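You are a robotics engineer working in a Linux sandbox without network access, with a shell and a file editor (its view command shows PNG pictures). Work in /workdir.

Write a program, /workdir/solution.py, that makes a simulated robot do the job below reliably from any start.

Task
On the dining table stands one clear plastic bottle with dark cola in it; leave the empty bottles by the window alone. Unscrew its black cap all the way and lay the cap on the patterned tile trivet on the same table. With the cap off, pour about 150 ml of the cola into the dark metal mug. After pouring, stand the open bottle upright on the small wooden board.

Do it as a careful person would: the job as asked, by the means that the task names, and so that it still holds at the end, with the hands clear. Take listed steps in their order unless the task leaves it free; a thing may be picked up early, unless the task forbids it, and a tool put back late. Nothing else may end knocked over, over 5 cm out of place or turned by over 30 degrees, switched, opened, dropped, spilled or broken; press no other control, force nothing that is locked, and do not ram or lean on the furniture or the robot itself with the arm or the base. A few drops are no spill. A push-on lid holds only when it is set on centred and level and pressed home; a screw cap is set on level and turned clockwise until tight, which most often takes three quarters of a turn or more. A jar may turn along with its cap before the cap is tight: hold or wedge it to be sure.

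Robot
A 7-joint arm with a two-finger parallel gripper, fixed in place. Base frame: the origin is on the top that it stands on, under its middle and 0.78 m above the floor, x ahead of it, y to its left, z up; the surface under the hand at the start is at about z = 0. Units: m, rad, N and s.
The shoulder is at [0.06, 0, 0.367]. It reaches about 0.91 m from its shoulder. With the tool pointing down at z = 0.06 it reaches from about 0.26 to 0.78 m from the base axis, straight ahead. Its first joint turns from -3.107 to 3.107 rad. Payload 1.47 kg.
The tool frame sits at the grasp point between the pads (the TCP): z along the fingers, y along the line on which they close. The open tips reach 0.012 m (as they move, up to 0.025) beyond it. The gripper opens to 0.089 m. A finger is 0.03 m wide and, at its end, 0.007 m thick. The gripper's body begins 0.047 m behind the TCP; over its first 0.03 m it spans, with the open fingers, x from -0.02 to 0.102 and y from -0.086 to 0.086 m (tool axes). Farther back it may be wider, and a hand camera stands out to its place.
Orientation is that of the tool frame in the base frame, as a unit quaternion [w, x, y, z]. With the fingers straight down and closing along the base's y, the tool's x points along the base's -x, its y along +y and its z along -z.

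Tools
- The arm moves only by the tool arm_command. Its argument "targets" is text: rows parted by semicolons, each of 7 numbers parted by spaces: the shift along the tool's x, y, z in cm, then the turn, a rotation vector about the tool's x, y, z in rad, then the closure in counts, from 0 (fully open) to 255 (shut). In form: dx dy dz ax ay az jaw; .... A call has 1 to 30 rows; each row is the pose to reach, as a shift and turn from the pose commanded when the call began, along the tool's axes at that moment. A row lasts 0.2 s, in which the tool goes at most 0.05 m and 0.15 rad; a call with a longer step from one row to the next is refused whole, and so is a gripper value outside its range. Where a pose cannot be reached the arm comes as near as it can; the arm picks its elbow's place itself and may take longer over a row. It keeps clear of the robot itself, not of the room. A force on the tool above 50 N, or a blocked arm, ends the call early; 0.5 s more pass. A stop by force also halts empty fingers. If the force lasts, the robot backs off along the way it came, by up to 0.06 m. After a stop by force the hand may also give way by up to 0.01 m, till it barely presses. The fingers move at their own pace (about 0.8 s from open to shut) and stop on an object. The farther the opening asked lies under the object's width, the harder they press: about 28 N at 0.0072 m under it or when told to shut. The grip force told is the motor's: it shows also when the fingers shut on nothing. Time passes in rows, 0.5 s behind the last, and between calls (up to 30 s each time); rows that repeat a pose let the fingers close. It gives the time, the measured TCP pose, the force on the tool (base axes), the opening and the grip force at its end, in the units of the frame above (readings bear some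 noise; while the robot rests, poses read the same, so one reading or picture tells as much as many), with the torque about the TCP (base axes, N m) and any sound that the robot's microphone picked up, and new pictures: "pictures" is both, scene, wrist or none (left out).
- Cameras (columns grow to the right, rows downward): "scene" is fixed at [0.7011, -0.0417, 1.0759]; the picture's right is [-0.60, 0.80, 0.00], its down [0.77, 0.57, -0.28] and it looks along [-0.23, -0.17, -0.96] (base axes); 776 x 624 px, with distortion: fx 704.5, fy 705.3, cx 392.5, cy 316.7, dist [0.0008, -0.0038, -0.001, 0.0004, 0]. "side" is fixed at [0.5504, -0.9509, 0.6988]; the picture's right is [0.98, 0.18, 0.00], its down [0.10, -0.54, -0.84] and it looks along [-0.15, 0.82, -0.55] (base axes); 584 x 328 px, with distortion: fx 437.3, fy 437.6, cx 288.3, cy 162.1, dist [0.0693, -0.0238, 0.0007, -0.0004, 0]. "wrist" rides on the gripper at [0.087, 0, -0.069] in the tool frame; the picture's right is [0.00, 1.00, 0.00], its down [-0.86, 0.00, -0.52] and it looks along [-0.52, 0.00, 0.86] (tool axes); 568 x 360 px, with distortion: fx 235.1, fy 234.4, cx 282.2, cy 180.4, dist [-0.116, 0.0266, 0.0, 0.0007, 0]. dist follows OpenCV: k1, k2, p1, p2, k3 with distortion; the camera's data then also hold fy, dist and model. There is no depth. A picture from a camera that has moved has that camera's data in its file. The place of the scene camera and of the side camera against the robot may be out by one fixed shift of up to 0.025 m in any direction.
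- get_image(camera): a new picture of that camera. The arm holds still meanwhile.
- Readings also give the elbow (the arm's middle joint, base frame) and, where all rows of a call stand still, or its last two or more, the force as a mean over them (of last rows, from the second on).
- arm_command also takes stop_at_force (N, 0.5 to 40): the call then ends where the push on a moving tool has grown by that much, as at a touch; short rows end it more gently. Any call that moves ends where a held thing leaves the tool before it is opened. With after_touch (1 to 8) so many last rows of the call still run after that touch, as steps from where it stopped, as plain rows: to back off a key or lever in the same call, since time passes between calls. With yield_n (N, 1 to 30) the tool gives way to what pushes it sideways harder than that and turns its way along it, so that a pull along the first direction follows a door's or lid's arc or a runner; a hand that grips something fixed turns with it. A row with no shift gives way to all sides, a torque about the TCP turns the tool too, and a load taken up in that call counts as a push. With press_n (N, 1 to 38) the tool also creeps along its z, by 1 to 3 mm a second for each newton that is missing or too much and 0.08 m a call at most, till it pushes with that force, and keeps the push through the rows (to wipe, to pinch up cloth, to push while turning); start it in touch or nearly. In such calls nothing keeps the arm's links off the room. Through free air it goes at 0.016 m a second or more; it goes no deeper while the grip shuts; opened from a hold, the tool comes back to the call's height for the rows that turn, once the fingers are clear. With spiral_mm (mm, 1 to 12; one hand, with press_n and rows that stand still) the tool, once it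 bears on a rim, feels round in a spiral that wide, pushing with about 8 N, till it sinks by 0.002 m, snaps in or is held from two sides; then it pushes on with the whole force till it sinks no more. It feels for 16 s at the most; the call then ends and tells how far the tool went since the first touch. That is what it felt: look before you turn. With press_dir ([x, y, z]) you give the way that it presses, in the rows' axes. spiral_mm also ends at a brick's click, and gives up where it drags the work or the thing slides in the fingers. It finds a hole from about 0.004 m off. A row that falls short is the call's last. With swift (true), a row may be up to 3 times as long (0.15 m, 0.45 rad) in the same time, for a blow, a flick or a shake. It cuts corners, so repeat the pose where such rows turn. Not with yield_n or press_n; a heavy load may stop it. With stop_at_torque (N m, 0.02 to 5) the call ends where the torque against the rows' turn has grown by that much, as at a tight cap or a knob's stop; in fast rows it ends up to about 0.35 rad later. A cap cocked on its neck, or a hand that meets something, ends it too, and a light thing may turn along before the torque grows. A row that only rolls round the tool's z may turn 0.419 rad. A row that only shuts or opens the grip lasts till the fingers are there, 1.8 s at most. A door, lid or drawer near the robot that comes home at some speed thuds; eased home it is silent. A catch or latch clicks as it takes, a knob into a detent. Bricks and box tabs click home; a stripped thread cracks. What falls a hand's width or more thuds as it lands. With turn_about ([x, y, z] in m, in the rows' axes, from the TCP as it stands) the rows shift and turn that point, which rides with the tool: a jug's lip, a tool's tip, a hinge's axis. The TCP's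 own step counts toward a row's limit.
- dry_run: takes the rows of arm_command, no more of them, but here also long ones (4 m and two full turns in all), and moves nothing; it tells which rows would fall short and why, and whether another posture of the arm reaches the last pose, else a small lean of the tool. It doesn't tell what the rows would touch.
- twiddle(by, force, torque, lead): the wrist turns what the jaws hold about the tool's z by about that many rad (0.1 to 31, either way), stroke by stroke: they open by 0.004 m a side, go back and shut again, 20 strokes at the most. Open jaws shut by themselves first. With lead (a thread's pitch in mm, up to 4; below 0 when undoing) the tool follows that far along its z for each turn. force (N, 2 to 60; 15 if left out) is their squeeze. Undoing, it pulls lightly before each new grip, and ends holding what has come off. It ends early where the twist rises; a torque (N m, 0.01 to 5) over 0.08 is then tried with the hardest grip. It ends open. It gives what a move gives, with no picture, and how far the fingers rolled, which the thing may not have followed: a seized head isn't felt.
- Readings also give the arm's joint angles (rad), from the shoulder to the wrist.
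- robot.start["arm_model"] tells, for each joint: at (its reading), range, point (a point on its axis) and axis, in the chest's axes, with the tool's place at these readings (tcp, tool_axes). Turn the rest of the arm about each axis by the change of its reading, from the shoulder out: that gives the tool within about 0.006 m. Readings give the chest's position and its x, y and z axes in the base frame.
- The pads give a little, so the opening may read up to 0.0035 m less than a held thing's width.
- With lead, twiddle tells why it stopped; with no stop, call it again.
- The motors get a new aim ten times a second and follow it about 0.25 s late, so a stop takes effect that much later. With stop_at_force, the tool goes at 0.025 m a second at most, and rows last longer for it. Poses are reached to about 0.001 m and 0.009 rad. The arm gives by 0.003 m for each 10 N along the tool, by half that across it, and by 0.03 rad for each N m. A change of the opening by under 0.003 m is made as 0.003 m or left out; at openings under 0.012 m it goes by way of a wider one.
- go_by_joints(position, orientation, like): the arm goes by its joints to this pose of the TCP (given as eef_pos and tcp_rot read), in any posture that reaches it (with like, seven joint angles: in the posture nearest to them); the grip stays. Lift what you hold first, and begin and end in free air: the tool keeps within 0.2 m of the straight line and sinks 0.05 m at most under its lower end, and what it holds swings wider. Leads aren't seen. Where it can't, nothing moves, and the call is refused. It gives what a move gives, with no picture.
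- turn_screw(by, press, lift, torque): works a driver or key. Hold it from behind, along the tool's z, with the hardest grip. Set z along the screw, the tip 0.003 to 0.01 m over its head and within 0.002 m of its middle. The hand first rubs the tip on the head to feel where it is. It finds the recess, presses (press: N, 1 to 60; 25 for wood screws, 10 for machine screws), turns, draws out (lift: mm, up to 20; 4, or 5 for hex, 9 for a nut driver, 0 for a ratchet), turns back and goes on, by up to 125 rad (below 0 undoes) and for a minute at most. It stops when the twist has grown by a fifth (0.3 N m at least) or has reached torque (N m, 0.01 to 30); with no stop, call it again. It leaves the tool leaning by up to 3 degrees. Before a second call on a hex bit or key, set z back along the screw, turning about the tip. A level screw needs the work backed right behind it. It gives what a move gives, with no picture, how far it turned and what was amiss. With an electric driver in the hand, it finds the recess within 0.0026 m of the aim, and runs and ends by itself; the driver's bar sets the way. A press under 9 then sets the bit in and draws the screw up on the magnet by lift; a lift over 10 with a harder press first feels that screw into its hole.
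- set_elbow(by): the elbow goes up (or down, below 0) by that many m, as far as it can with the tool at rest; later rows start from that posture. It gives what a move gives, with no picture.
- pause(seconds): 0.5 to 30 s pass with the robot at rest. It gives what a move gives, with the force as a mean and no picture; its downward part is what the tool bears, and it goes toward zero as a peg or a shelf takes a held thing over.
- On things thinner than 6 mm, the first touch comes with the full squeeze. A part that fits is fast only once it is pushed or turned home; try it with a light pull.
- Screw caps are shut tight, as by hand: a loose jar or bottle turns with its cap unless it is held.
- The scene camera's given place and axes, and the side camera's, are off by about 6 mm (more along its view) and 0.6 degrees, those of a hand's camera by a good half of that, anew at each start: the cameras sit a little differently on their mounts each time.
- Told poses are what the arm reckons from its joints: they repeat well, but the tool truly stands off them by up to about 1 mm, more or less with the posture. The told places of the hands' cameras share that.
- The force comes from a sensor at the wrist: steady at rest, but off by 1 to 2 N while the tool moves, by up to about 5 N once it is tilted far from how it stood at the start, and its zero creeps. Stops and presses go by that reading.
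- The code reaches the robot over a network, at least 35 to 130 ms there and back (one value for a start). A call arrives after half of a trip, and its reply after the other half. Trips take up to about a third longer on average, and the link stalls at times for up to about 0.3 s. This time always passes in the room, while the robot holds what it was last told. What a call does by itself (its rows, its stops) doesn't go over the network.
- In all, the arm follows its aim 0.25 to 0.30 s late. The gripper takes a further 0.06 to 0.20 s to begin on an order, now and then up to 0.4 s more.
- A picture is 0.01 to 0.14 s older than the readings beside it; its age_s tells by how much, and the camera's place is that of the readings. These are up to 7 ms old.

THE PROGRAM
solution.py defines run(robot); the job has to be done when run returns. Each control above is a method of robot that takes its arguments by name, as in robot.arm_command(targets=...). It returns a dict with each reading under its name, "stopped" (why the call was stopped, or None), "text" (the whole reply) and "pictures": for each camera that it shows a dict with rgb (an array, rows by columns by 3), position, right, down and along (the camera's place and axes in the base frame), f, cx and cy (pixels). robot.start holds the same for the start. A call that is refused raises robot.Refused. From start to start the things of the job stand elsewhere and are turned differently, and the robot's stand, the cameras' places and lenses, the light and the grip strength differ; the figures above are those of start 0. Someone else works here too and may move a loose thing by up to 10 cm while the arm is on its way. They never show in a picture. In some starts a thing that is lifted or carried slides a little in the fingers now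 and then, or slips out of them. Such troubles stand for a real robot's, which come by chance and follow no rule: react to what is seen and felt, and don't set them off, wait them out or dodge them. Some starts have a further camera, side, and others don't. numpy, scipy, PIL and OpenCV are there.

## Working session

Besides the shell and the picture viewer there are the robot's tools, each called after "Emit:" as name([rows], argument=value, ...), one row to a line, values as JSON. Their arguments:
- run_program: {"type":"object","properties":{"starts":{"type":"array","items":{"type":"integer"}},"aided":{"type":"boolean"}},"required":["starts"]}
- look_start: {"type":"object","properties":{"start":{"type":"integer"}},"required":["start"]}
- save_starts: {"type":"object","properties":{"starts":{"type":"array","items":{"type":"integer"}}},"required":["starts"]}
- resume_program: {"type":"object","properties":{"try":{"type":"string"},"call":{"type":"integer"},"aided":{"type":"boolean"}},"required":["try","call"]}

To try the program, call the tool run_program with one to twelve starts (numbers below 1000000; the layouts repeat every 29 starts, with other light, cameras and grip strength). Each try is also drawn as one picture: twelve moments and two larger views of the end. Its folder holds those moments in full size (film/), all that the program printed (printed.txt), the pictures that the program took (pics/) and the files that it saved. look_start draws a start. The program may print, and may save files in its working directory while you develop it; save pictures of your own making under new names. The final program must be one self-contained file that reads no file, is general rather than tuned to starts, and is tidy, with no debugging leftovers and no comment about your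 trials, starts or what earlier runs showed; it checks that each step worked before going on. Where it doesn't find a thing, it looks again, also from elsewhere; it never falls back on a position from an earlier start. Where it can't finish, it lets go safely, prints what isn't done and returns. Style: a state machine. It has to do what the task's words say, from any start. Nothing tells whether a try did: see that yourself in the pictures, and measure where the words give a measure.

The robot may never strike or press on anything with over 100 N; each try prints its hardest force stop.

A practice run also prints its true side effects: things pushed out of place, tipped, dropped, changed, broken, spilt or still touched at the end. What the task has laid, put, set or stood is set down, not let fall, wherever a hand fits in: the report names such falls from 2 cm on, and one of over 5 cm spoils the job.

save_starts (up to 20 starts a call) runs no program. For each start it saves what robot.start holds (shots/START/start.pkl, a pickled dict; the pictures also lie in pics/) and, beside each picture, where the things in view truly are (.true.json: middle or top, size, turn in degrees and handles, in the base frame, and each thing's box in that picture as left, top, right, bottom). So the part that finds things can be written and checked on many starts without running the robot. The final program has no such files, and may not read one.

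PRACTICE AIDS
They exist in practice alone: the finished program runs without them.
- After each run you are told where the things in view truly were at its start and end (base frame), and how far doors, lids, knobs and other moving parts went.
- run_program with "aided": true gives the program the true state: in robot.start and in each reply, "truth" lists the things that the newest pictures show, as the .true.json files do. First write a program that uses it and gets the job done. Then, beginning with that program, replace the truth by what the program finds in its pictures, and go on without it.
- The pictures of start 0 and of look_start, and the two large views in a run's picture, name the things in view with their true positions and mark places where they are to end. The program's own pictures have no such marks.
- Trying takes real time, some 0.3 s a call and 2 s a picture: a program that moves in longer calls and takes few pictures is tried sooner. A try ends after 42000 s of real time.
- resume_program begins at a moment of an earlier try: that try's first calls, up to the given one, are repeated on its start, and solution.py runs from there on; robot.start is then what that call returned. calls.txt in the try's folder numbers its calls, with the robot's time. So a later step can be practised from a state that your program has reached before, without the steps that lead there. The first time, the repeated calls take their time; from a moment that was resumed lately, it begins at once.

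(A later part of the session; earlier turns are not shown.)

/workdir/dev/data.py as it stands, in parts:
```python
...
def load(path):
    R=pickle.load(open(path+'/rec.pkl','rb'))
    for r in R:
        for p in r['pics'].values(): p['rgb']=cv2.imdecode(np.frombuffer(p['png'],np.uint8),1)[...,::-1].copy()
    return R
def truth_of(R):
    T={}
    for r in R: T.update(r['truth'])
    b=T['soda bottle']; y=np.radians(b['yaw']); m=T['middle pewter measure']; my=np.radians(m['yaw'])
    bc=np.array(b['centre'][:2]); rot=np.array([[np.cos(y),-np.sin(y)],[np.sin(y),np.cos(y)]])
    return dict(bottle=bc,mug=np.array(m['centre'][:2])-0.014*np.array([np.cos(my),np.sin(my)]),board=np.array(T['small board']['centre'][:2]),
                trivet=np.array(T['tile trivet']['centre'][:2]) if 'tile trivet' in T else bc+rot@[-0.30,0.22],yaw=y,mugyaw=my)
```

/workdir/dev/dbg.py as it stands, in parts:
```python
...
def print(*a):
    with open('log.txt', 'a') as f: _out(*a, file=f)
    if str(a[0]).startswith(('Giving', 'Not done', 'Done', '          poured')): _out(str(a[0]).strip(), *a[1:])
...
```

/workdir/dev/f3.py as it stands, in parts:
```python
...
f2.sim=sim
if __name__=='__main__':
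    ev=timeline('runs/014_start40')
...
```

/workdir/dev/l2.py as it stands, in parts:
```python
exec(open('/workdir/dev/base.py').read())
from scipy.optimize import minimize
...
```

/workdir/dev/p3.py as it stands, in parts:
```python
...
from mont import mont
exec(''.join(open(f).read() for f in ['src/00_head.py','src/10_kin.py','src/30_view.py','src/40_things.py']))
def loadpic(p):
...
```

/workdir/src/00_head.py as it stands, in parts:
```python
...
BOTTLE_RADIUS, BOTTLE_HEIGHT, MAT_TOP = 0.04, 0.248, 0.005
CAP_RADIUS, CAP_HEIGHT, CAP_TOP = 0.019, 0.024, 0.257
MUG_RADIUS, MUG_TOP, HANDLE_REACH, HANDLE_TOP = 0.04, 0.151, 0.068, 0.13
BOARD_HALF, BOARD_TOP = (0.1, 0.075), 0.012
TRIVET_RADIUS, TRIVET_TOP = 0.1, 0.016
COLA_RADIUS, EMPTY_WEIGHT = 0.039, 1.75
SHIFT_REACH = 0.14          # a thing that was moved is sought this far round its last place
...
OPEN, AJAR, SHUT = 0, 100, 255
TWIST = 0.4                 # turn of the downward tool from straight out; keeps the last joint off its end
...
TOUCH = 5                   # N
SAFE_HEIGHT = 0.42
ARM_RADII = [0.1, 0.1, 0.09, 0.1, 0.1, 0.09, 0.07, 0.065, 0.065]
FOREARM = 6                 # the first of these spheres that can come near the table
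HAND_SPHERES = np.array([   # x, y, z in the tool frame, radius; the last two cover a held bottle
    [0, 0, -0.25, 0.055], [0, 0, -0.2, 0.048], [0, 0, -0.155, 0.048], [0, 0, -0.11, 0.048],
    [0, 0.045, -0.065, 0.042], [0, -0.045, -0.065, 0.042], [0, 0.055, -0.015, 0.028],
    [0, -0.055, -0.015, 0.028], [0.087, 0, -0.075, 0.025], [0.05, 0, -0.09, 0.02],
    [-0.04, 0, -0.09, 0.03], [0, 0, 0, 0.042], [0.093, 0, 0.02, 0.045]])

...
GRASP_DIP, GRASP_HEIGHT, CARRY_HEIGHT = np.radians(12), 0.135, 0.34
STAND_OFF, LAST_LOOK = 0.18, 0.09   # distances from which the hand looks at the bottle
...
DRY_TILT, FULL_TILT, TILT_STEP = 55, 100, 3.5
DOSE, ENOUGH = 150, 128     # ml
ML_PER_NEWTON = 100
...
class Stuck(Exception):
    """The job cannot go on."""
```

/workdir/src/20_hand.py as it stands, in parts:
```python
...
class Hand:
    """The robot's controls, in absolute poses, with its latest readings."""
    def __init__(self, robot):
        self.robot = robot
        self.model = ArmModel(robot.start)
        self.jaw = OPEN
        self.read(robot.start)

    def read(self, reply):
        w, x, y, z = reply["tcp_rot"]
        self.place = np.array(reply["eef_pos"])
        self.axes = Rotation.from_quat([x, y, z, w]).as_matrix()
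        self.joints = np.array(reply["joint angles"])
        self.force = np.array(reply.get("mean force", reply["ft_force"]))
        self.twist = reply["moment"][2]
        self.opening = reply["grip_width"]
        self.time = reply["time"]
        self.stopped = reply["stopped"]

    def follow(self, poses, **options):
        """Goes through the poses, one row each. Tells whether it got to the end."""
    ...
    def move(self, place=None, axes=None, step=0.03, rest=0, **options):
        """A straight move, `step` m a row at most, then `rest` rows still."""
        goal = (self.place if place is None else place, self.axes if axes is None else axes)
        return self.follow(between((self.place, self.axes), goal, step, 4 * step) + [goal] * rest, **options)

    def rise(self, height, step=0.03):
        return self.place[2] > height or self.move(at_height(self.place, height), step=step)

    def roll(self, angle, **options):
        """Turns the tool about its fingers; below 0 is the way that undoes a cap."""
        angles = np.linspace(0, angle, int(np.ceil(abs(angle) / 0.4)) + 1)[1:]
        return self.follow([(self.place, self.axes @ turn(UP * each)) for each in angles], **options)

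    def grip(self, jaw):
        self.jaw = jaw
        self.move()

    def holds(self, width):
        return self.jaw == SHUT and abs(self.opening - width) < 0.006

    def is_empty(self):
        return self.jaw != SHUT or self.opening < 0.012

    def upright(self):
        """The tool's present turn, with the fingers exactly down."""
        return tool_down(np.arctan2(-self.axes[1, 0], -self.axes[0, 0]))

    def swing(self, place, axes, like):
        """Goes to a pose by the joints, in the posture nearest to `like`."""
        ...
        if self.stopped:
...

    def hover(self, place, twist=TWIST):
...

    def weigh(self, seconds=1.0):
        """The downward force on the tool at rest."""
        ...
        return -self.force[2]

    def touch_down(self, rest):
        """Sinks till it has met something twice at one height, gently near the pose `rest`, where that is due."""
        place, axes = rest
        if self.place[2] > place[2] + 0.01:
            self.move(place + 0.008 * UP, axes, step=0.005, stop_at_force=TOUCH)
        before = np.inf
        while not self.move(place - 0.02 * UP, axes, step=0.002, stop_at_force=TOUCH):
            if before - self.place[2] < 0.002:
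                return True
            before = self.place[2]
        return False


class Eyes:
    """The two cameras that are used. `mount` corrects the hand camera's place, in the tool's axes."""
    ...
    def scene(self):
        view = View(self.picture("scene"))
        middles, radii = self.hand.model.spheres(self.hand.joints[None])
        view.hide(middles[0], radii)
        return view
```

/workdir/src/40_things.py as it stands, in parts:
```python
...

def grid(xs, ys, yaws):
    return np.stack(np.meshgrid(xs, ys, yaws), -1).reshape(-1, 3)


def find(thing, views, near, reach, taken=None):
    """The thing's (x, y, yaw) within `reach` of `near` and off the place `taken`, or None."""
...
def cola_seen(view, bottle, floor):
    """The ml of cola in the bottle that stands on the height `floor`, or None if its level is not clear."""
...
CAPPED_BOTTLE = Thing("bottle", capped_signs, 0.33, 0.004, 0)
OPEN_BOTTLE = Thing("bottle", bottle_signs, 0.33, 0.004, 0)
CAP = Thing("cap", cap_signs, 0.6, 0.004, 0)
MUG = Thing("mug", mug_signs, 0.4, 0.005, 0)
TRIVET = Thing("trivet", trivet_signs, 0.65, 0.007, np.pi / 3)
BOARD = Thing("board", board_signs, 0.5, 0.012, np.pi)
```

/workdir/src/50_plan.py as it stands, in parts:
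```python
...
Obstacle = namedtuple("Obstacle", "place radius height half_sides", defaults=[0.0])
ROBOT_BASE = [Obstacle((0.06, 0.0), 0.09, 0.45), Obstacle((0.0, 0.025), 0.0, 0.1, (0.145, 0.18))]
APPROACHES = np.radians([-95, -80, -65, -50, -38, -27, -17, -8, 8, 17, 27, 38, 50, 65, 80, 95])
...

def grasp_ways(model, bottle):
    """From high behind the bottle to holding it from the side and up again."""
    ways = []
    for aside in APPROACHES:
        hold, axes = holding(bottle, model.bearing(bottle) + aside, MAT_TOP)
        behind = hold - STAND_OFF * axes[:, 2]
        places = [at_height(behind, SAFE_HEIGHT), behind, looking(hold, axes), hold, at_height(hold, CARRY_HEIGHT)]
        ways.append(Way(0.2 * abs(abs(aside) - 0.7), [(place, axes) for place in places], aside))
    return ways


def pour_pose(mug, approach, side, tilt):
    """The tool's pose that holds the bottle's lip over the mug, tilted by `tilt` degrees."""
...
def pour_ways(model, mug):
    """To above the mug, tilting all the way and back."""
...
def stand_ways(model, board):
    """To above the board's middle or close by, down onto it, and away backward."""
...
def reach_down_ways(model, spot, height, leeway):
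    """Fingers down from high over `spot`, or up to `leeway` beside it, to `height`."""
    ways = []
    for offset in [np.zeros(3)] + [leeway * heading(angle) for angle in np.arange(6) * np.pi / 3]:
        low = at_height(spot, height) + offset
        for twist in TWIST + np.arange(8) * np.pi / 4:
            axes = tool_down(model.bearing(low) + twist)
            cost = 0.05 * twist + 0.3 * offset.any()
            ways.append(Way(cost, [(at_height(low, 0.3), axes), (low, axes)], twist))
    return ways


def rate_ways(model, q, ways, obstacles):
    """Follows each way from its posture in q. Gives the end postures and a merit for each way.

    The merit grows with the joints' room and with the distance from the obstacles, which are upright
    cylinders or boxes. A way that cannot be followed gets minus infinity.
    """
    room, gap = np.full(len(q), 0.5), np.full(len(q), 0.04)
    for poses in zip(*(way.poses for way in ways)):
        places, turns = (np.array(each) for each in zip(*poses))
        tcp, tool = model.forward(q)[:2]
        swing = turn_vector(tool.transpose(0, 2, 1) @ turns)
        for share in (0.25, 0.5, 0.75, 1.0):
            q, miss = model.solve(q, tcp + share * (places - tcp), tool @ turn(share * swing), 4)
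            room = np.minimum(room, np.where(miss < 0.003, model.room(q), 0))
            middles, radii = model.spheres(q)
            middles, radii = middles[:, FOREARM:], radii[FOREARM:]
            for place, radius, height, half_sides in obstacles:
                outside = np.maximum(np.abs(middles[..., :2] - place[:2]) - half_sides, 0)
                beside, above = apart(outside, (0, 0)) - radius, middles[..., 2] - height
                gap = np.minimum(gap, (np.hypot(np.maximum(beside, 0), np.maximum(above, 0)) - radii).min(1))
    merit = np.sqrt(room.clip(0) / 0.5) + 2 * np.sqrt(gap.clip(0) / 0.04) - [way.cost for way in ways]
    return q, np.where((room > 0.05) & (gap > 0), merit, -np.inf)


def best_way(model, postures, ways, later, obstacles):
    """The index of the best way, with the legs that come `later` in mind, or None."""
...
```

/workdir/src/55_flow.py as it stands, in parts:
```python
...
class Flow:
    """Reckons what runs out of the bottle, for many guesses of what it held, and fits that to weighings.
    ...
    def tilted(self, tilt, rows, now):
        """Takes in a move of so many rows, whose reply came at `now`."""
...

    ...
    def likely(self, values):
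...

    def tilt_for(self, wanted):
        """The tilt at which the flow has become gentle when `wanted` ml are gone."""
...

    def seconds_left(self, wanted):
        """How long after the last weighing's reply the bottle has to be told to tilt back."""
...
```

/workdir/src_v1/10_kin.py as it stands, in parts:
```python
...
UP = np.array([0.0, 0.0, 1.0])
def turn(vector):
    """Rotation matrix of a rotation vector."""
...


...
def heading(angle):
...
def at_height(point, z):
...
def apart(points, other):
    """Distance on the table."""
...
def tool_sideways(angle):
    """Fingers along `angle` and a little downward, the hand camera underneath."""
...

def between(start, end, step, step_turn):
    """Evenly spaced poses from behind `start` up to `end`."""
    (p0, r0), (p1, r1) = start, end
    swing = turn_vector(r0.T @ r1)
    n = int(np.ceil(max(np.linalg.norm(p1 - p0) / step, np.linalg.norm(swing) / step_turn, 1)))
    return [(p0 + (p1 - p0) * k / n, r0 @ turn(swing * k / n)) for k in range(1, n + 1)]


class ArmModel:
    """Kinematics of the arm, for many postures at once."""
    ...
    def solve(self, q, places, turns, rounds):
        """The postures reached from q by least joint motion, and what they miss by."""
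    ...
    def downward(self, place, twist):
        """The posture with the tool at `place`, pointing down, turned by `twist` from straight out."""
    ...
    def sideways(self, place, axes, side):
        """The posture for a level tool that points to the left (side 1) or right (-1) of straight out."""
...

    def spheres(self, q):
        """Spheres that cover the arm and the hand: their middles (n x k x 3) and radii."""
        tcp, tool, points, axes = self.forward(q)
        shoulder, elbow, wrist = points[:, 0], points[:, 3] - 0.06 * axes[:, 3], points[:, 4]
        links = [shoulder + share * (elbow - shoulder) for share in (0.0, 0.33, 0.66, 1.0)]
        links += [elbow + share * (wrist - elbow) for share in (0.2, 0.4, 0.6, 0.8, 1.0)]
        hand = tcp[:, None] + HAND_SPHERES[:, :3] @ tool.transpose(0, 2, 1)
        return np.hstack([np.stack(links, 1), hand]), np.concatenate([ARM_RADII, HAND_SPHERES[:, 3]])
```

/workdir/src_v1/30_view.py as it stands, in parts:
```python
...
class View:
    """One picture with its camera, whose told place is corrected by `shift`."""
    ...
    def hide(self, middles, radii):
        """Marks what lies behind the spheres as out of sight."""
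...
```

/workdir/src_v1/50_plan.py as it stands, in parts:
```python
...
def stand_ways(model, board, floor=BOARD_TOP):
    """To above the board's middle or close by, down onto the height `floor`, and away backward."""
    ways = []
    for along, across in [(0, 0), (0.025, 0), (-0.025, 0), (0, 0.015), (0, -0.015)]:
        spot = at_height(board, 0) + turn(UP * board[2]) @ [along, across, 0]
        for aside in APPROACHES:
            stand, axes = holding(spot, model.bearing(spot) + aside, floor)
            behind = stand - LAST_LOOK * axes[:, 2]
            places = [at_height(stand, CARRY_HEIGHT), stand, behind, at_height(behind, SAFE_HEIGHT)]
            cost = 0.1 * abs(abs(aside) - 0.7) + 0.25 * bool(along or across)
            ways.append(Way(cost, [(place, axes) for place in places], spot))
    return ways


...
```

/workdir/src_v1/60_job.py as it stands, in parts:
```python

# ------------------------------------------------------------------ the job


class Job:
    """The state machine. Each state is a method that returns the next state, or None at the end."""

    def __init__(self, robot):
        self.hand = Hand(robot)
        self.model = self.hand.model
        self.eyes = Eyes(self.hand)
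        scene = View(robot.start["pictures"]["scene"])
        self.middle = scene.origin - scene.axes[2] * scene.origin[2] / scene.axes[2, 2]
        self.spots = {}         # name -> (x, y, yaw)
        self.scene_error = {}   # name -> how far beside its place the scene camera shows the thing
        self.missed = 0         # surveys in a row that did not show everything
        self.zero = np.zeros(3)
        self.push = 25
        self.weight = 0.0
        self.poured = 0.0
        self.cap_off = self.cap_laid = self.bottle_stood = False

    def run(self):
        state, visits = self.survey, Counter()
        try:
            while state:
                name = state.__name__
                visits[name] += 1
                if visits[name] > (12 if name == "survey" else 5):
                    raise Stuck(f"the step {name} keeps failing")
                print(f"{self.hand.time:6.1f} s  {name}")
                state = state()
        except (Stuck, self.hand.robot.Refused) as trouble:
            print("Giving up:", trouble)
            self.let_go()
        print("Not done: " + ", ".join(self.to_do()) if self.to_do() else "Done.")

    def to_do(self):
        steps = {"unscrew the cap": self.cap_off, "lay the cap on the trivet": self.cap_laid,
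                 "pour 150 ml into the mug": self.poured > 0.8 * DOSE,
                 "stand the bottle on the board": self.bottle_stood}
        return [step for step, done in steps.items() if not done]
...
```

```bash
cd /workdir; python3 - <<'EOF'
def sub(path,old,new,count=1):
    s=open(path).read(); assert old in s,(path,old); open(path,'w').write(s.replace(old,new,count))
A='src/20_hand.py'
sub(A,'''        self.jaw = OPEN
''','''        self.jaw = OPEN
        self.zero = np.zeros(4)
''')
sub(A,'''        self.force = np.array(reply.get("mean force", reply["ft_force"]))
        self.twist = reply["moment"][2]
''','''        *force, self.twist = np.append(reply.get("mean force", reply["ft_force"]), reply["moment"][2]) - self.zero
        self.force = np.array(force)
''')
sub(A,'''    def is_empty(self):
        return self.jaw != SHUT or self.opening < 0.012
''','''    def is_laden(self):
        """Whether the cap, or the bottle's weight, hangs in the fingers."""
        return self.jaw == SHUT and self.opening > 0.012 and (self.axes[2, 2] < -0.9 or self.weigh() > 2.5)

    def tilt(self):
        """How far a bottle in the fingers leans, in degrees."""
        return np.degrees(np.arccos(np.clip(self.axes[2] @ tool_sideways(0)[2], -1, 1)))
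''')
sub(A,'''    def touch_down(''','''    def tare(self):
        self.weigh()
        self.zero = self.zero + np.append(self.force, self.twist)
        self.force, self.twist = np.zeros(3), 0.0

    def touch_down(''')
P='src/50_plan.py'
sub(P,'def grasp_ways(model, bottle):','def grasp_ways(model, bottle, floor):')
sub(P,'+ aside, MAT_TOP)','+ aside, floor)')
sub(P,'''    """Fingers down from high over `spot`, or up to `leeway` beside it, to `height`."""
    ways = []
    for offset in [np.zeros(3)] + [leeway * heading(angle) for angle in np.arange(6) * np.pi / 3]:''','''    """Fingers down from high over `spot`, or `leeway` beside it, to `height`."""
    ways = []
    for offset in [np.zeros(3)] + [leeway * heading(angle) for angle in np.arange(6) * np.pi / 3 if leeway]:''')
open('src/60_job.py','w').write('''

# ------------------------------------------------------------------ the job


class Job:
    """The state machine. Each state is a method that returns the next state, or None at the end."""

    def __init__(self, robot):
        self.hand = Hand(robot)
        self.model = self.hand.model
        self.eyes = Eyes(self.hand)
        scene = View(robot.start["pictures"]["scene"])
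        self.middle = scene.origin - scene.axes[2] * scene.origin[2] / scene.axes[2, 2]
        self.spots = {}         # name -> (x, y, yaw)
        self.scene_error = {}   # name -> how far beside its place the scene camera shows the thing
        self.missed = 0         # surveys in a row that did not show everything
        self.taken_at = None    # the pose in which the held thing was picked up
        self.push = 25          # N on the cap while it is broken loose
        self.filled = None      # ml in the bottle before pouring, by its level
        self.cola = 0.0         # ml in the held bottle
        self.poured = 0.0
        self.cap_off = self.cap_laid = self.bottle_stood = False

    def run(self):
        state, visits = self.survey, Counter()
        try:
            while state:
                name = state.__name__
                visits[name] += 1
                if visits[name] > (15 if name == "survey" else 6):
                    raise Stuck(f"the step {name} keeps failing")
                print(f"{self.hand.time:6.1f} s  {name}")
                state = state()
        except (Stuck, self.hand.robot.Refused) as trouble:
            print("Giving up:", trouble)
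            self.let_go()
        print("Not done: " + ", ".join(self.to_do()) if self.to_do() else f"Done, with {self.poured:.0f} ml poured.")

    def to_do(self):
        steps = {"unscrew the cap": self.cap_off, "lay the cap on the trivet": self.cap_laid,
                 f"pour {DOSE} ml into the mug ({self.poured:.0f} ml are in it)": self.poured > ENOUGH,
                 "stand the bottle on the board": self.bottle_stood}
        return [step for step, done in steps.items() if not done]

    # ---- looking

    def seek(self, thing, views):
        """Finds a thing round its last place, or anywhere if that is not known."""
        near, reach = (self.spots[thing.name], SHIFT_REACH) if thing.name in self.spots else (self.middle, 0.6)
        spot = find(thing, views, near, reach, self.look_alike(thing))
        if spot is None:
            return False
        if thing is not OPEN_BOTTLE or apart(spot, near) > 0.015:   # else the fingers knew its place better
            self.spots[thing.name] = spot
        return True

    def look_alike(self, thing):
        """The place of the thing that `thing` could be mistaken for."""
        return self.spots.get({"bottle": "mug", "mug": "bottle"}.get(thing.name))

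    def match_cameras(self, thing, pairs):
        """Learns the scene camera's error at a thing from pictures of both cameras."""
        spot, errors = self.spots[thing.name], []
        for wrist, scene in pairs:
            true, shown = find(thing, [wrist], spot, 0.03), find(thing, [scene], spot, 0.07)
            if true is not None and shown is not None:
                errors.append((shown - true) * [1, 1, 0])
        if errors:
            self.scene_error[thing.name] = np.mean(errors, 0)

    def have_moved(self, *things):
        """Whether the scene camera shows that someone has moved a thing. Notes where to, or forgets its place."""
        view, moved = self.eyes.scene(), False
        for thing in (each for each in things if each.name in self.scene_error):
            error = self.scene_error[thing.name]
            due = self.spots[thing.name] + error
            shown = find(thing, [view], due, SHIFT_REACH)
            if shown is not None and apart(shown, due) > 0.012:
                self.spots[thing.name], moved = shown - error, True
            elif shown is None and in_sight(thing, view, due):
                del self.spots[thing.name]
                moved = True
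        return moved

    def obstacles(self):
        mug = self.spots["mug"]
        return ROBOT_BASE + [Obstacle(mug, MUG_RADIUS, MUG_TOP), Obstacle(mug, HANDLE_REACH, HANDLE_TOP)]

    def choose(self, ways, later=(), more_obstacles=()):
        """The best of the ways from the present posture, or None."""
        postures = np.tile(self.hand.joints, (len(ways), 1))
        best = best_way(self.model, postures, ways, later, self.obstacles() + list(more_obstacles))
        return None if best is None else ways[best]

    def survey(self):
        """Looks the table over with empty fingers, and takes up the first step that is not done."""
        self.hand.rise(0.33)
        aside, radius = [(0.0, 0.36), (0.4, 0.46), (-0.4, 0.46)][self.missed % 3]
        pairs = []
        for bearing in self.model.bearing(self.middle) + aside + np.array([0.45, -0.15, -0.75]):
            self.hand.hover(at_height(self.model.shoulder, 0.5) + radius * heading(bearing))
            pairs.append((self.eyes.wrist(), self.eyes.scene()))
        things = [OPEN_BOTTLE if self.cap_off else CAPPED_BOTTLE, MUG, BOARD, TRIVET] + [CAP] * self.cap_off
        lost = [thing.name for thing in things if not self.seek(thing, [wrist for wrist, _ in pairs])]
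        self.missed = self.missed + 1 if lost else 0
        if self.missed > 3:
            raise Stuck("cannot find the " + ", ".join(lost))
        if lost:
            self.spots = {name: spot for name, spot in self.spots.items() if name not in lost}
            return self.survey
        for thing in (MUG, BOARD):
            self.match_cameras(thing, pairs)
        if not self.cap_off:
            return self.grip_cap
        self.cap_laid = apart(self.spots["cap"], self.spots["trivet"]) < TRIVET_RADIUS - CAP_RADIUS
        self.bottle_stood = on_board(self.spots["bottle"], self.spots["board"])
        if not self.cap_laid:
            return self.fetch_cap
        return self.grip_bottle if self.to_do() else None

    def sight(self, thing):
        """Sights a thing from two opposite sides, which cancels the camera's error, and stays over it."""
        hand, spot = self.hand, self.spots[thing.name]
        hand.hover(at_height(spot, OVER_BOTTLE), TWIST + np.pi)
        first = find(thing, [self.eyes.wrist()], spot, 0.04)
        for _ in range(2):
            hand.roll(np.pi / 2)
        second = find(thing, [self.eyes.wrist()], spot, 0.04)
        if first is None or second is None or apart(first, second) > 0.025:
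            return False
        self.eyes.mount += hand.axes.T @ at_height(first - second, 0) / 2
        self.spots[thing.name] = (first + second) / 2
        hand.move(at_height(self.spots[thing.name], OVER_BOTTLE), hand.upright())
        hand.tare()
        return True

    # ---- the cap

    def grip_cap(self):
        hand = self.hand
        if not self.sight(CAPPED_BOTTLE):
            return self.survey
        if hand.move(at_height(self.spots["bottle"], CAP_TOP), step=0.005, stop_at_force=2 * TOUCH):
            hand.grip(SHUT)
            self.taken_at = (hand.place, hand.axes)
            if hand.holds(2 * CAP_RADIUS):
                return self.loosen_cap
        return self.back_off

    def press_centred(self, push):
        """Pushes the bottle down, giving way sideways till it stands flat on its whole foot."""
        hand = self.hand
        for _ in range(10):
            aim = (hand.place + self.spots["bottle"]) / 2 + 0.0002 * hand.force
            hand.move(at_height(aim, hand.place[2]), hand.upright(), rest=2, press_n=push)
            if apart(hand.force, (0, 0)) < 1.5 and abs(hand.force[2] - push) < 3:
                break

    def wind_back(self):
        """Takes a new grip on the cap if the wrist is near the end of its turn."""
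        hand = self.hand
        if hand.joints[6] < -1.0:
            hand.grip(AJAR)
            for stroke in [(2.6 - hand.joints[6]) / 2] * 2:
                hand.roll(stroke)
            hand.grip(SHUT)

    def loosen_cap(self):
        """Breaks the cap loose while the push holds the bottle fast on its mat."""
        self.wind_back()
        self.press_centred(self.push)
        for _ in range(2):
            self.hand.roll(-0.35)
        self.push = 35
        return self.unscrew_cap if abs(self.hand.twist) < LOOSE_TWIST else self.loosen_cap

    def unscrew_cap(self):
        """Turns the cap well past the end of its thread, then tries whether it lifts off."""
        hand = self.hand
        self.press_centred(3)
        for _ in range(4):
            self.wind_back()
            hand.move(at_height(self.spots["bottle"], hand.place[2] + 0.0003), hand.upright())
            hand.roll(-1.8, press_n=3)
        self.taken_at = (hand.place, hand.axes)
        hand.move(hand.place + 0.01 * UP, step=0.005)
        if hand.weigh() > 2:
            hand.move(*self.taken_at, step=0.003)
            return self.loosen_cap
        self.cap_off = True
        return self.lay_cap

    def lay_cap(self):
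        hand, aimed = self.hand, self.spots["trivet"]
        self.spots.pop("cap", None)
        hand.rise(OVER_BOTTLE, step=0.01)
        if not hand.holds(2 * CAP_RADIUS):
            return self.put_back
        way = self.choose(reach_down_ways(self.model, aimed, TRIVET_TOP + CAP_HEIGHT, 0.03))
        if way is None:
            raise Stuck("cannot reach the trivet")
        low, axes = way.poses[1]
        for height in (OVER_BOTTLE, 0.15):
            hand.move(at_height(low, height), axes)
            if not hand.holds(2 * CAP_RADIUS) or not self.seek(TRIVET, [self.eyes.wrist()]):
                return self.put_back
            if apart(self.spots["trivet"], aimed) > 0.02:
                return self.lay_cap
        hand.move(low + 0.04 * UP)
        if hand.holds(2 * CAP_RADIUS) and hand.touch_down(low, axes):
            self.spots["cap"] = at_height(low, 0)
        return self.back_off

    def fetch_cap(self):
        """Picks the cap up from where it has fallen or been put."""
        hand = self.hand
        if not self.sight(CAP):
            return self.survey
        way = self.choose(reach_down_ways(self.model, self.spots["cap"], CAP_HEIGHT, 0),
                          more_obstacles=[Obstacle(self.spots["bottle"], BOTTLE_RADIUS, CAP_TOP)])
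        if way is None:
            raise Stuck("cannot reach the cap")
        low, axes = way.poses[1]
        hand.jaw = AJAR
        hand.move(*way.poses[0])
        hand.move(low + 0.06 * UP)
        hand.touch_down(low, axes)
        hand.move(hand.place + 0.005 * UP)
        hand.grip(SHUT)
        self.taken_at = (hand.place, hand.axes)
        return self.lay_cap if hand.holds(2 * CAP_RADIUS) else self.back_off

    # ---- the bottle

    def grip_bottle(self):
        """Comes at the bottle from the side that suits pouring and setting down, and lifts it."""
        hand, model, spot = self.hand, self.model, self.spots["bottle"]
        floor = BOARD_TOP if self.bottle_stood else MAT_TOP
        ways = grasp_ways(model, spot, floor)
        postures = np.array([model.sideways(*way.poses[0], np.sign(way.choice)) for way in ways])
        later = [pour_ways(model, self.spots["mug"]), stand_ways(model, self.spots["board"])]
        best = best_way(model, postures, ways, later, self.obstacles() + [Obstacle(self.spots["cap"], 0.03, 0.04)])
        if best is None:
            raise Stuck("cannot reach the bottle from the side")
        high, far, near, (hold, axes), _ = ways[best].poses
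        hand.swing(*high, postures[best])
        aside = np.zeros(3)
        for place, _ in (far, near):
            hand.move(place + aside, axes)
            view = self.eyes.wrist()
            seen = find(OPEN_BOTTLE, [view], spot, 0.04)
            if seen is None or apart(seen, spot) > 0.02:
                return self.back_off
            aside = axes[:, 1] * (axes[:, 1] @ (seen - hold))
        cola = cola_seen(view, spot + aside, floor)
        if not hand.move(hold + aside, axes, step=0.005, stop_at_force=2 * TOUCH):
            return self.back_off
        hand.tare()
        hand.grip(SHUT)
        if not hand.holds(2 * BOTTLE_RADIUS):
            return self.back_off
        self.taken_at, self.bottle_stood = (hold + aside, axes), False
        self.spots["bottle"] = spot + aside
        hand.rise(hold[2] + 0.015, step=0.005)
        weighed = ML_PER_NEWTON * (hand.weigh() - EMPTY_WEIGHT)
        self.cola = weighed if cola is None or abs(cola - weighed) > 100 else cola
        if not self.poured:
            self.filled = cola
        return self.carry_bottle

    def carry_bottle(self):
        self.hand.rise(CARRY_HEIGHT, step=0.02)
        if not self.hand.holds(2 * BOTTLE_RADIUS):
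            return self.put_back
        self.have_moved(MUG, BOARD)
        if "mug" not in self.spots or "board" not in self.spots:
            return self.put_back
        return self.stand_bottle if self.poured > ENOUGH else self.pour

    def tilt(self, way, flow, angle):
        """Tilts the bottle over the mug to an angle in degrees."""
        hand = self.hand
        rows = int(abs(angle - hand.tilt()) / TILT_STEP) + 1
        hand.follow([pour_pose(*way.choice, each) for each in np.linspace(hand.tilt(), angle, rows + 1)[1:]])
        flow.tilted(hand.tilt(), rows, hand.time)

    def pour(self):
        hand = self.hand
        way = self.choose(pour_ways(self.model, self.spots["mug"]), [stand_ways(self.model, self.spots["board"])])
        if way is None or not hand.move(*way.poses[0], step=0.02):
            return self.put_back
        flow = Flow(self.cola, hand.time)
        self.tilt(way, flow, DRY_TILT)
        if not self.have_moved(MUG):
            self.dose(way, flow, DOSE - self.poured)
        self.tilt(way, flow, 0)
        self.poured += flow.likely(flow.gone)
        self.cola = flow.likely(flow.held - flow.gone)
        return self.carry_bottle

    def dose(self, way, flow, wanted):
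        """Lets the cola run at a steady tilt, weighing all the while, and stops it in time."""
        hand, deadline = self.hand, self.hand.time + 40
        while hand.holds(2 * BOTTLE_RADIUS) and hand.time < deadline:
            if flow.tilt_for(wanted) > flow.tilt + 1:
                self.tilt(way, flow, flow.tilt_for(wanted))
            flow.weigh(hand.weigh(0.5), hand.time)
            if flow.seconds_left(wanted) < 1.0:
                time.sleep(max(flow.seconds_left(wanted), 0))
                break
        self.tilt(way, flow, flow.tilt - 1.9 * TILT_STEP)

    def stand_bottle(self):
        hand = self.hand
        way = self.choose(stand_ways(self.model, self.spots["board"]))
        if way is None or not hand.move(*way.poses[0], step=0.02):
            return self.put_back
        if self.have_moved(MUG, BOARD):
            return self.carry_bottle
        (stand, axes), behind = way.poses[1:3]
        hand.move(stand + 0.07 * UP, axes, step=0.02)
        if not hand.stopped and not hand.touch_down(stand, axes) and hand.is_laden():
            return self.put_back
        self.spots["bottle"] = way.choice
        hand.grip(OPEN)
        hand.move(*behind, step=0.015)
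        self.check_dose(cola_seen(self.eyes.wrist(), way.choice, BOARD_TOP))
        hand.rise(SAFE_HEIGHT)
        return self.survey

    def check_dose(self, left):
        """Takes the drop of the cola's level as a second measure of what was poured."""
        print(f"          {self.poured:.0f} ml by weight")
        if left is not None and self.filled is not None:
            print(f"          {self.filled - left:.0f} ml by level")
            self.poured = (self.poured + self.filled - left) / 2

    # ---- getting out of trouble

    def put_back(self):
        """Sets what is held down where it was taken from."""
        hand = self.hand
        if hand.is_laden():
            place, axes = self.taken_at
            if apart(hand.place, place) > 0.02:
                hand.rise(CARRY_HEIGHT + 0.04)
                hand.move(at_height(place, hand.place[2]), axes, step=0.02)
            hand.touch_down(place, axes)
        return self.back_off

    def back_off(self):
        """Opens the fingers, draws the hand back along them and takes it up."""
        hand = self.hand
        hand.grip(OPEN)
        hand.move(hand.place - LAST_LOOK * hand.axes[:, 2], step=0.015)
        hand.rise(SAFE_HEIGHT)
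        return self.survey

    def let_go(self):
        if self.hand.jaw != OPEN:
            self.put_back()
            self.back_off()


def on_board(spot, board):
    offset = turn(-UP * board[2]) @ (spot - board)
    return all(np.abs(offset[:2]) < np.array(BOARD_HALF) - BOTTLE_RADIUS)


def run(robot):
    Job(robot).run()
''')
sub(A,'''    def touch_down(self, rest):
        """Sinks till it has met something twice at one height, gently near the pose `rest`, where that is due."""
        place, axes = rest
''','''    def touch_down(self, place, axes):
        """Sinks till it has met something twice at one height, gently near the pose where that is due."""
''')
H='src/00_head.py'
sub(H,'''SAFE_HEIGHT = 0.42
''','''LOOSE_TWIST = 0.2           # N m; a cap that turns with less is loose
OVER_BOTTLE, SAFE_HEIGHT = 0.305, 0.42
''')
sub(P,'(at_height(low, 0.3), axes)','(at_height(low, OVER_BOTTLE), axes)')
T='src/40_things.py'
sub(T,'''def grid(xs''','''def in_sight(thing, view, spot):
    return np.hstack([free for _, free in thing.signs(view, spot[None])]).mean() > 0.8


def grid(xs''')
EOF
grep -h "find \(mug\|board\) 1 reach 0.14" runs/013_*/printed.txt runs/012_*/printed.txt | awk '{print $2,$(NF-1),$NF}' | tr '\n' ';'; echo;  grep -h "find trivet 1 reach 0.14" runs/013_*/printed.txt runs/012_*/printed.txt | awk '{print $2,$(NF-1),$NF}' | tr '\n' ';'
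```

```text
mug 0.80 d=0.002;mug 0.81 d=0.001;board 0.84 d=0.003;board 0.59 d=0.006;mug 0.79 d=0.001;mug 0.88 d=0.006;mug 0.87 d=0.006;mug 0.53 d=0.005;mug 0.87 d=0.005;mug 0.52 d=0.005;mug 0.88 d=0.005;mug 0.53 d=0.005;mug 0.87 d=0.006;board 0.84 d=0.006;board 0.83 d=0.008;mug 0.89 d=0.006;mug 0.86 d=0.001;mug 0.86 d=0.000;mug 0.73 d=0.001;mug 0.86 d=0.000;board d=0.059 MISS;board 0.89 d=0.000;mug 0.87 d=0.000;mug 0.81 d=0.000;mug 0.63 d=0.002;board 0.88 d=0.000;board 0.64 d=0.004;mug 0.82 d=0.001;mug 0.91 d=0.001;mug 0.89 d=0.001;board 0.53 d=0.003;board 0.90 d=0.002;mug 0.89 d=0.001;mug 0.87 d=0.000;mug 0.75 d=0.006;mug d=0.018 MISS;mug 0.76 d=0.006;mug d=0.136 MISS;mug 0.75 d=0.003;board 0.90 d=0.001;board 0.67 d=0.005;mug 0.84 d=0.000;mug 0.83 d=0.001;mug 0.83 d=0.001;board 0.76 d=0.002;board 0.89 d=0.002;mug 0.81 d=0.001;mug 0.81 d=0.002;mug 0.76 d=0.001;board 0.89 d=0.000;board d=0.037 MISS;mug 0.77 d=0.002;
trivet 0.98 d=0.002;trivet 0.83 d=0.000;trivet 0.98 d=0.008;trivet 0.82 d=0.002;trivet 0.98 d=0.000;trivet 0.96 d=0.001;trivet 0.98 d=0.005;trivet 0.82 d=0.002;trivet 0.98 d=0.004;trivet 0.95 d=0.003;trivet 0.97 d=0.006;trivet 0.91 d=0.000;trivet 0.98 d=0.001;trivet 0.91 d=0.002;trivet 0.98 d=0.005;trivet 0.95 d=0.001;
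```

```bash
cd /workdir; python3 - <<'EOF'
def sub(path,old,new,count=1):
    s=open(path).read(); assert old in s,(path,old); open(path,'w').write(s.replace(old,new,count))
H='src/00_head.py'
sub(H,'''   # x, y, z in the tool frame, radius; the last two cover a held bottle''','''   # x, y, z in the tool frame, radius''')
sub(H,'''    [-0.04, 0, -0.09, 0.03], [0, 0, 0, 0.042], [0.093, 0, 0.02, 0.045]])''','''    [-0.04, 0, -0.09, 0.03]])
HELD_BODY = np.array([[0, 0, 0, 0.042], [0.047, 0, 0.012, 0.042], [0.093, 0, 0.022, 0.045]])
HELD_NECK = np.array([[-0.045, 0, -0.006, 0.04], [-0.095, 0, -0.016, 0.025]])
NOTHING = np.zeros((0, 4))''')
K='src/10_kin.py'
sub(K,'''    def spheres(self, q):
        """Spheres that cover the arm and the hand: their middles (n x k x 3) and radii."""
''','''    def spheres(self, q, held):
        """Spheres that cover the arm, the hand and what it holds: their middles (n x k x 3) and radii."""
''')
sub(K,'''        hand = tcp[:, None] + HAND_SPHERES[:, :3] @ tool.transpose(0, 2, 1)
        return np.hstack([np.stack(links, 1), hand]), np.concatenate([ARM_RADII, HAND_SPHERES[:, 3]])''','''        riding = np.vstack([HAND_SPHERES, held])
        hand = tcp[:, None] + riding[:, :3] @ tool.transpose(0, 2, 1)
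        return np.hstack([np.stack(links, 1), hand]), np.concatenate([ARM_RADII, riding[:, 3]])''')
sub(K,'''def between(''','''def points_down(axes):
    return axes[2, 2] < -0.9


def between(''')
A='src/20_hand.py'
sub(A,'(self.axes[2, 2] < -0.9 or','(points_down(self.axes) or')
sub(A,'''        middles, radii = self.hand.model.spheres(self.hand.joints[None])
''','''        held = np.vstack([HELD_BODY, HELD_NECK]) if self.hand.jaw == SHUT else NOTHING
        middles, radii = self.hand.model.spheres(self.hand.joints[None], held)
''')
P='src/50_plan.py'
sub(P,'model.spheres(q)','model.spheres(q, NOTHING if points_down(turns[0]) else HELD_BODY)')
J='src/60_job.py'
sub(J,'''        flow = Flow(self.cola, hand.time)
''','''        if self.have_moved(MUG):
            return self.carry_bottle
        flow = Flow(self.cola, hand.time)
''')
EOF
cat > dev/p5.py <<'EOF'
exec(open('/workdir/dev/base.py').read())
def truth(s):
    T={}
    for f in glob.glob('/workdir/shots/%d/pics/*.true.json'%s):
        j=json.load(open(f)); j=j['things'] if isinstance(j,dict) else j
        for t in j: T[t['name']]=t
    T=truth_of([dict(truth=T)]); T['board']=np.r_[T['board'],T['yaw']]
    for k in ('bottle','mug','trivet'): T[k]=np.r_[T[k],0]
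    return T
def obst(T): return ROBOT_BASE+[Obstacle(T['mug'],MUG_RADIUS,MUG_TOP),Obstacle(T['mug'],HANDLE_REACH,HANDLE_TOP)]
def visible(st,M,q,pose,thing,spot):
    for p,R in pose: q=M.solve(q,p[None],R[None],20)[0]
    v=View(st['pictures']['scene']); c,r=M.spheres(q,np.vstack([HELD_BODY,HELD_NECK])); v.hide(c[0],r)
    return np.hstack([f for _,f in thing.signs(v,spot[None])]).mean()
def plan(st,T,vis=False):
    M=ArmModel(st); obs=obst(T); A=np.degrees(APPROACHES).round(); out={}
    q=M.downward(at_height(T['bottle'],OVER_BOTTLE),np.pi+1.0)[None]; W=reach_down_ways(M,T['trivet'],0.04,0.03)
    i=best_way(M,q.repeat(len(W),0),W,[],obs); out['lay']=None if i is None else (int(i//8),int(i%8),round(float(rate_ways(M,q,[W[i]],obs)[1][0]),2))
    G=grasp_ways(M,T['bottle'],MAT_TOP); P=pour_ways(M,T['mug']); S=stand_ways(M,T['board']); Q=np.array([M.sideways(*w.poses[0],np.sign(w.choice)) for w in G])
    i=best_way(M,Q,G,[P,S],obs+[Obstacle(T['trivet'],0.03,0.04)]); out['grasp']=out['pour']=out['stand']=None
    if i is None: return out
    q,m=rate_ways(M,Q[i:i+1],[G[i]],obs); out['grasp']=(int(A[i]),round(float(m[0]),2))
    if vis: out['v0']=(round(float(visible(st,M,q,[],MUG,T['mug'])),2),round(float(visible(st,M,q,[],BOARD,T['board'])),2))
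    j=best_way(M,q.repeat(len(P),0),P,[S],obs)
    if j is None: return out
    if vis: out['vmug']=[round(float(visible(st,M,q,P[j].poses[:k],MUG,T['mug'])),2) for k in (1,2,3)]
    q,m=rate_ways(M,q,[P[j]],obs); out['pour']=(int(A[j//2]),int(j%2),round(float(m[0]),2))
    k=best_way(M,q.repeat(len(S),0),S,[],obs)
    if k is None: return out
    if vis: out['vboard']=round(float(visible(st,M,q,S[k].poses[:1],BOARD,T['board'])),2)
    q,m=rate_ways(M,q,[S[k]],obs); out['stand']=(int(A[k%16]),int(k//16),round(float(m[0]),2))
    return out
def start(s): return pickle.load(open('/workdir/shots/%d/start.pkl'%s,'rb'))
if __name__=='__main__':
    for s in range(29): print(s,plan(start(s),truth(s),True))
EOF
time python3 dev/p5.py
```

```text
0 {'lay': (6, 1, 2.52), 'grasp': (38, 2.99), 'pour': (38, 0, 1.68), 'stand': (27, 3, 2.29), 'v0': (1.0, 1.0), 'vmug': [0.34, 0.54, 0.59], 'vboard': 0.46}
1 {'lay': (1, 1, 1.15), 'grasp': (38, 2.99), 'pour': (38, 0, 1.68), 'stand': (17, 3, 1.98), 'v0': (1.0, 1.0), 'vmug': [0.0, 0.0, 0.47], 'vboard': 0.07}
2 {'lay': (1, 1, 1.16), 'grasp': (38, 2.99), 'pour': (38, 0, 1.68), 'stand': (17, 3, 1.92), 'v0': (1.0, 1.0), 'vmug': [0.37, 0.59, 0.69], 'vboard': 0.5}
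3 {'lay': None, 'grasp': (38, 2.99), 'pour': (38, 1, 1.68), 'stand': (95, 3, 0.43), 'v0': (1.0, 1.0), 'vmug': [0.0, 0.04, 0.5], 'vboard': 0.29}
4 {'lay': (1, 1, 1.17), 'grasp': (38, 2.99), 'pour': (38, 0, 1.68), 'stand': (27, 0, 2.98), 'v0': (1.0, 1.0), 'vmug': [0.38, 0.82, 0.87], 'vboard': 0.68}
5 {'lay': (1, 1, 2.16), 'grasp': (38, 2.99), 'pour': (65, 1, 1.6), 'stand': (80, 0, 2.93), 'v0': (1.0, 1.0), 'vmug': [0.0, 0.09, 0.61], 'vboard': 0.43}
6 {'lay': (1, 1, 1.16), 'grasp': (38, 2.99), 'pour': (38, 1, 1.68), 'stand': (27, 0, 2.98), 'v0': (1.0, 1.0), 'vmug': [0.76, 0.97, 1.0], 'vboard': 0.5}
7 {'lay': None, 'grasp': (38, 2.99), 'pour': (38, 1, 1.68), 'stand': (95, 0, 1.44), 'v0': (1.0, 1.0), 'vmug': [0.02, 0.0, 0.38], 'vboard': 0.21}
8 {'lay': (1, 1, 1.17), 'grasp': (-27, 2.95), 'pour': (-38, 0, 1.68), 'stand': (-38, 0, 3.0), 'v0': (0.94, 0.75), 'vmug': [0.82, 1.0, 1.0], 'vboard': 0.99}
9 {'lay': (1, 1, 2.15), 'grasp': (38, 2.99), 'pour': (65, 1, 1.6), 'stand': (65, 0, 2.96), 'v0': (1.0, 1.0), 'vmug': [0.0, 0.02, 0.48], 'vboard': 0.19}
10 {'lay': (1, 1, 1.15), 'grasp': (-38, 2.99), 'pour': (-38, 1, 1.68), 'stand': (-38, 0, 3.0), 'v0': (1.0, 1.0), 'vmug': [0.0, 0.34, 0.77], 'vboard': 0.0}
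11 {'lay': None, 'grasp': (38, 2.99), 'pour': (38, 0, 1.68), 'stand': (38, 2, 2.44), 'v0': (1.0, 1.0), 'vmug': [0.0, 0.22, 0.65], 'vboard': 0.43}
12 {'lay': None, 'grasp': (-38, 2.99), 'pour': (-38, 0, 1.68), 'stand': (-38, 0, 3.0), 'v0': (0.88, 0.68), 'vmug': [0.81, 1.0, 1.0], 'vboard': 0.89}
13 {'lay': None, 'grasp': (38, 2.99), 'pour': (50, 1, 1.65), 'stand': (80, 1, 2.67), 'v0': (1.0, 1.0), 'vmug': [0.08, 0.5, 0.93], 'vboard': 0.75}
14 {'lay': None, 'grasp': (-27, 2.95), 'pour': (-38, 0, 1.68), 'stand': (-38, 0, 3.0), 'v0': (1.0, 1.0), 'vmug': [0.4, 0.74, 0.85], 'vboard': 0.68}
15 {'lay': (1, 1, 1.14), 'grasp': (-38, 2.99), 'pour': (-38, 1, 1.68), 'stand': (-38, 0, 3.0), 'v0': (0.88, 1.0), 'vmug': [0.1, 0.0, 0.3], 'vboard': 0.68}
16 {'lay': None, 'grasp': (38, 2.99), 'pour': (38, 0, 1.68), 'stand': (17, 3, 2.21), 'v0': (1.0, 1.0), 'vmug': [0.37, 0.76, 0.97], 'vboard': 0.82}
17 {'lay': (1, 1, 1.16), 'grasp': (-38, 2.99), 'pour': (-38, 0, 1.68), 'stand': (-38, 0, 3.0), 'v0': (0.99, 0.79), 'vmug': [0.74, 0.95, 1.0], 'vboard': 0.86}
18 {'lay': (1, 1, 2.15), 'grasp': (-38, 2.99), 'pour': (-38, 1, 1.68), 'stand': (-38, 0, 3.0), 'v0': (1.0, 1.0), 'vmug': [0.06, 0.76, 0.88], 'vboard': 0.68}
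19 {'lay': (1, 1, 2.14), 'grasp': (38, 2.99), 'pour': (38, 1, 1.68), 'stand': (38, 0, 3.0), 'v0': (1.0, 1.0), 'vmug': [0.0, 0.38, 0.85], 'vboard': 0.37}
20 {'lay': (1, 1, 1.15), 'grasp': (38, 2.99), 'pour': (38, 0, 1.68), 'stand': (17, 3, 2.05), 'v0': (1.0, 1.0), 'vmug': [0.0, 0.44, 0.88], 'vboard': 0.54}
21 {'lay': None, 'grasp': (38, 2.99), 'pour': (65, 1, 1.6), 'stand': (38, 0, 3.0), 'v0': (1.0, 1.0), 'vmug': [0.2, 0.0, 0.52], 'vboard': 0.61}
22 {'lay': (1, 1, 1.15), 'grasp': (38, 2.99), 'pour': (38, 0, 1.68), 'stand': (27, 0, 2.7), 'v0': (1.0, 1.0), 'vmug': [0.42, 0.81, 0.87], 'vboard': 0.64}
23 {'lay': (1, 1, 1.16), 'grasp': (38, 2.99), 'pour': (38, 0, 1.68), 'stand': (17, 3, 1.85), 'v0': (1.0, 1.0), 'vmug': [0.51, 0.84, 1.0], 'vboard': 1.0}
24 {'lay': (1, 1, 1.14), 'grasp': (38, 2.99), 'pour': (38, 0, 1.68), 'stand': (8, 3, 1.37), 'v0': (1.0, 1.0), 'vmug': [0.0, 0.27, 0.53], 'vboard': 0.54}
25 {'lay': (1, 1, 1.15), 'grasp': (38, 2.99), 'pour': (65, 1, 1.6), 'stand': (65, 0, 2.96), 'v0': (1.0, 1.0), 'vmug': [0.0, 0.04, 0.66], 'vboard': 0.0}
26 {'lay': None, 'grasp': (38, 2.99), 'pour': (38, 0, 1.68), 'stand': (17, 0, 2.73), 'v0': (1.0, 1.0), 'vmug': [0.35, 0.76, 0.84], 'vboard': 0.61}
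27 {'lay': None, 'grasp': (-27, 2.95), 'pour': (-38, 0, 1.68), 'stand': (-50, 0, 2.98), 'v0': (1.0, 1.0), 'vmug': [0.11, 0.73, 0.84], 'vboard': 0.71}
28 {'lay': (1, 1, 1.16), 'grasp': (38, 2.99), 'pour': (38, 1, 1.68), 'stand': (17, 1, 2.63), 'v0': (1.0, 1.0), 'vmug': [0.11, 0.07, 0.55], 'vboard': 0.61}
real	1m25.276s
user	1m22.792s
sys	0m2.419s
```

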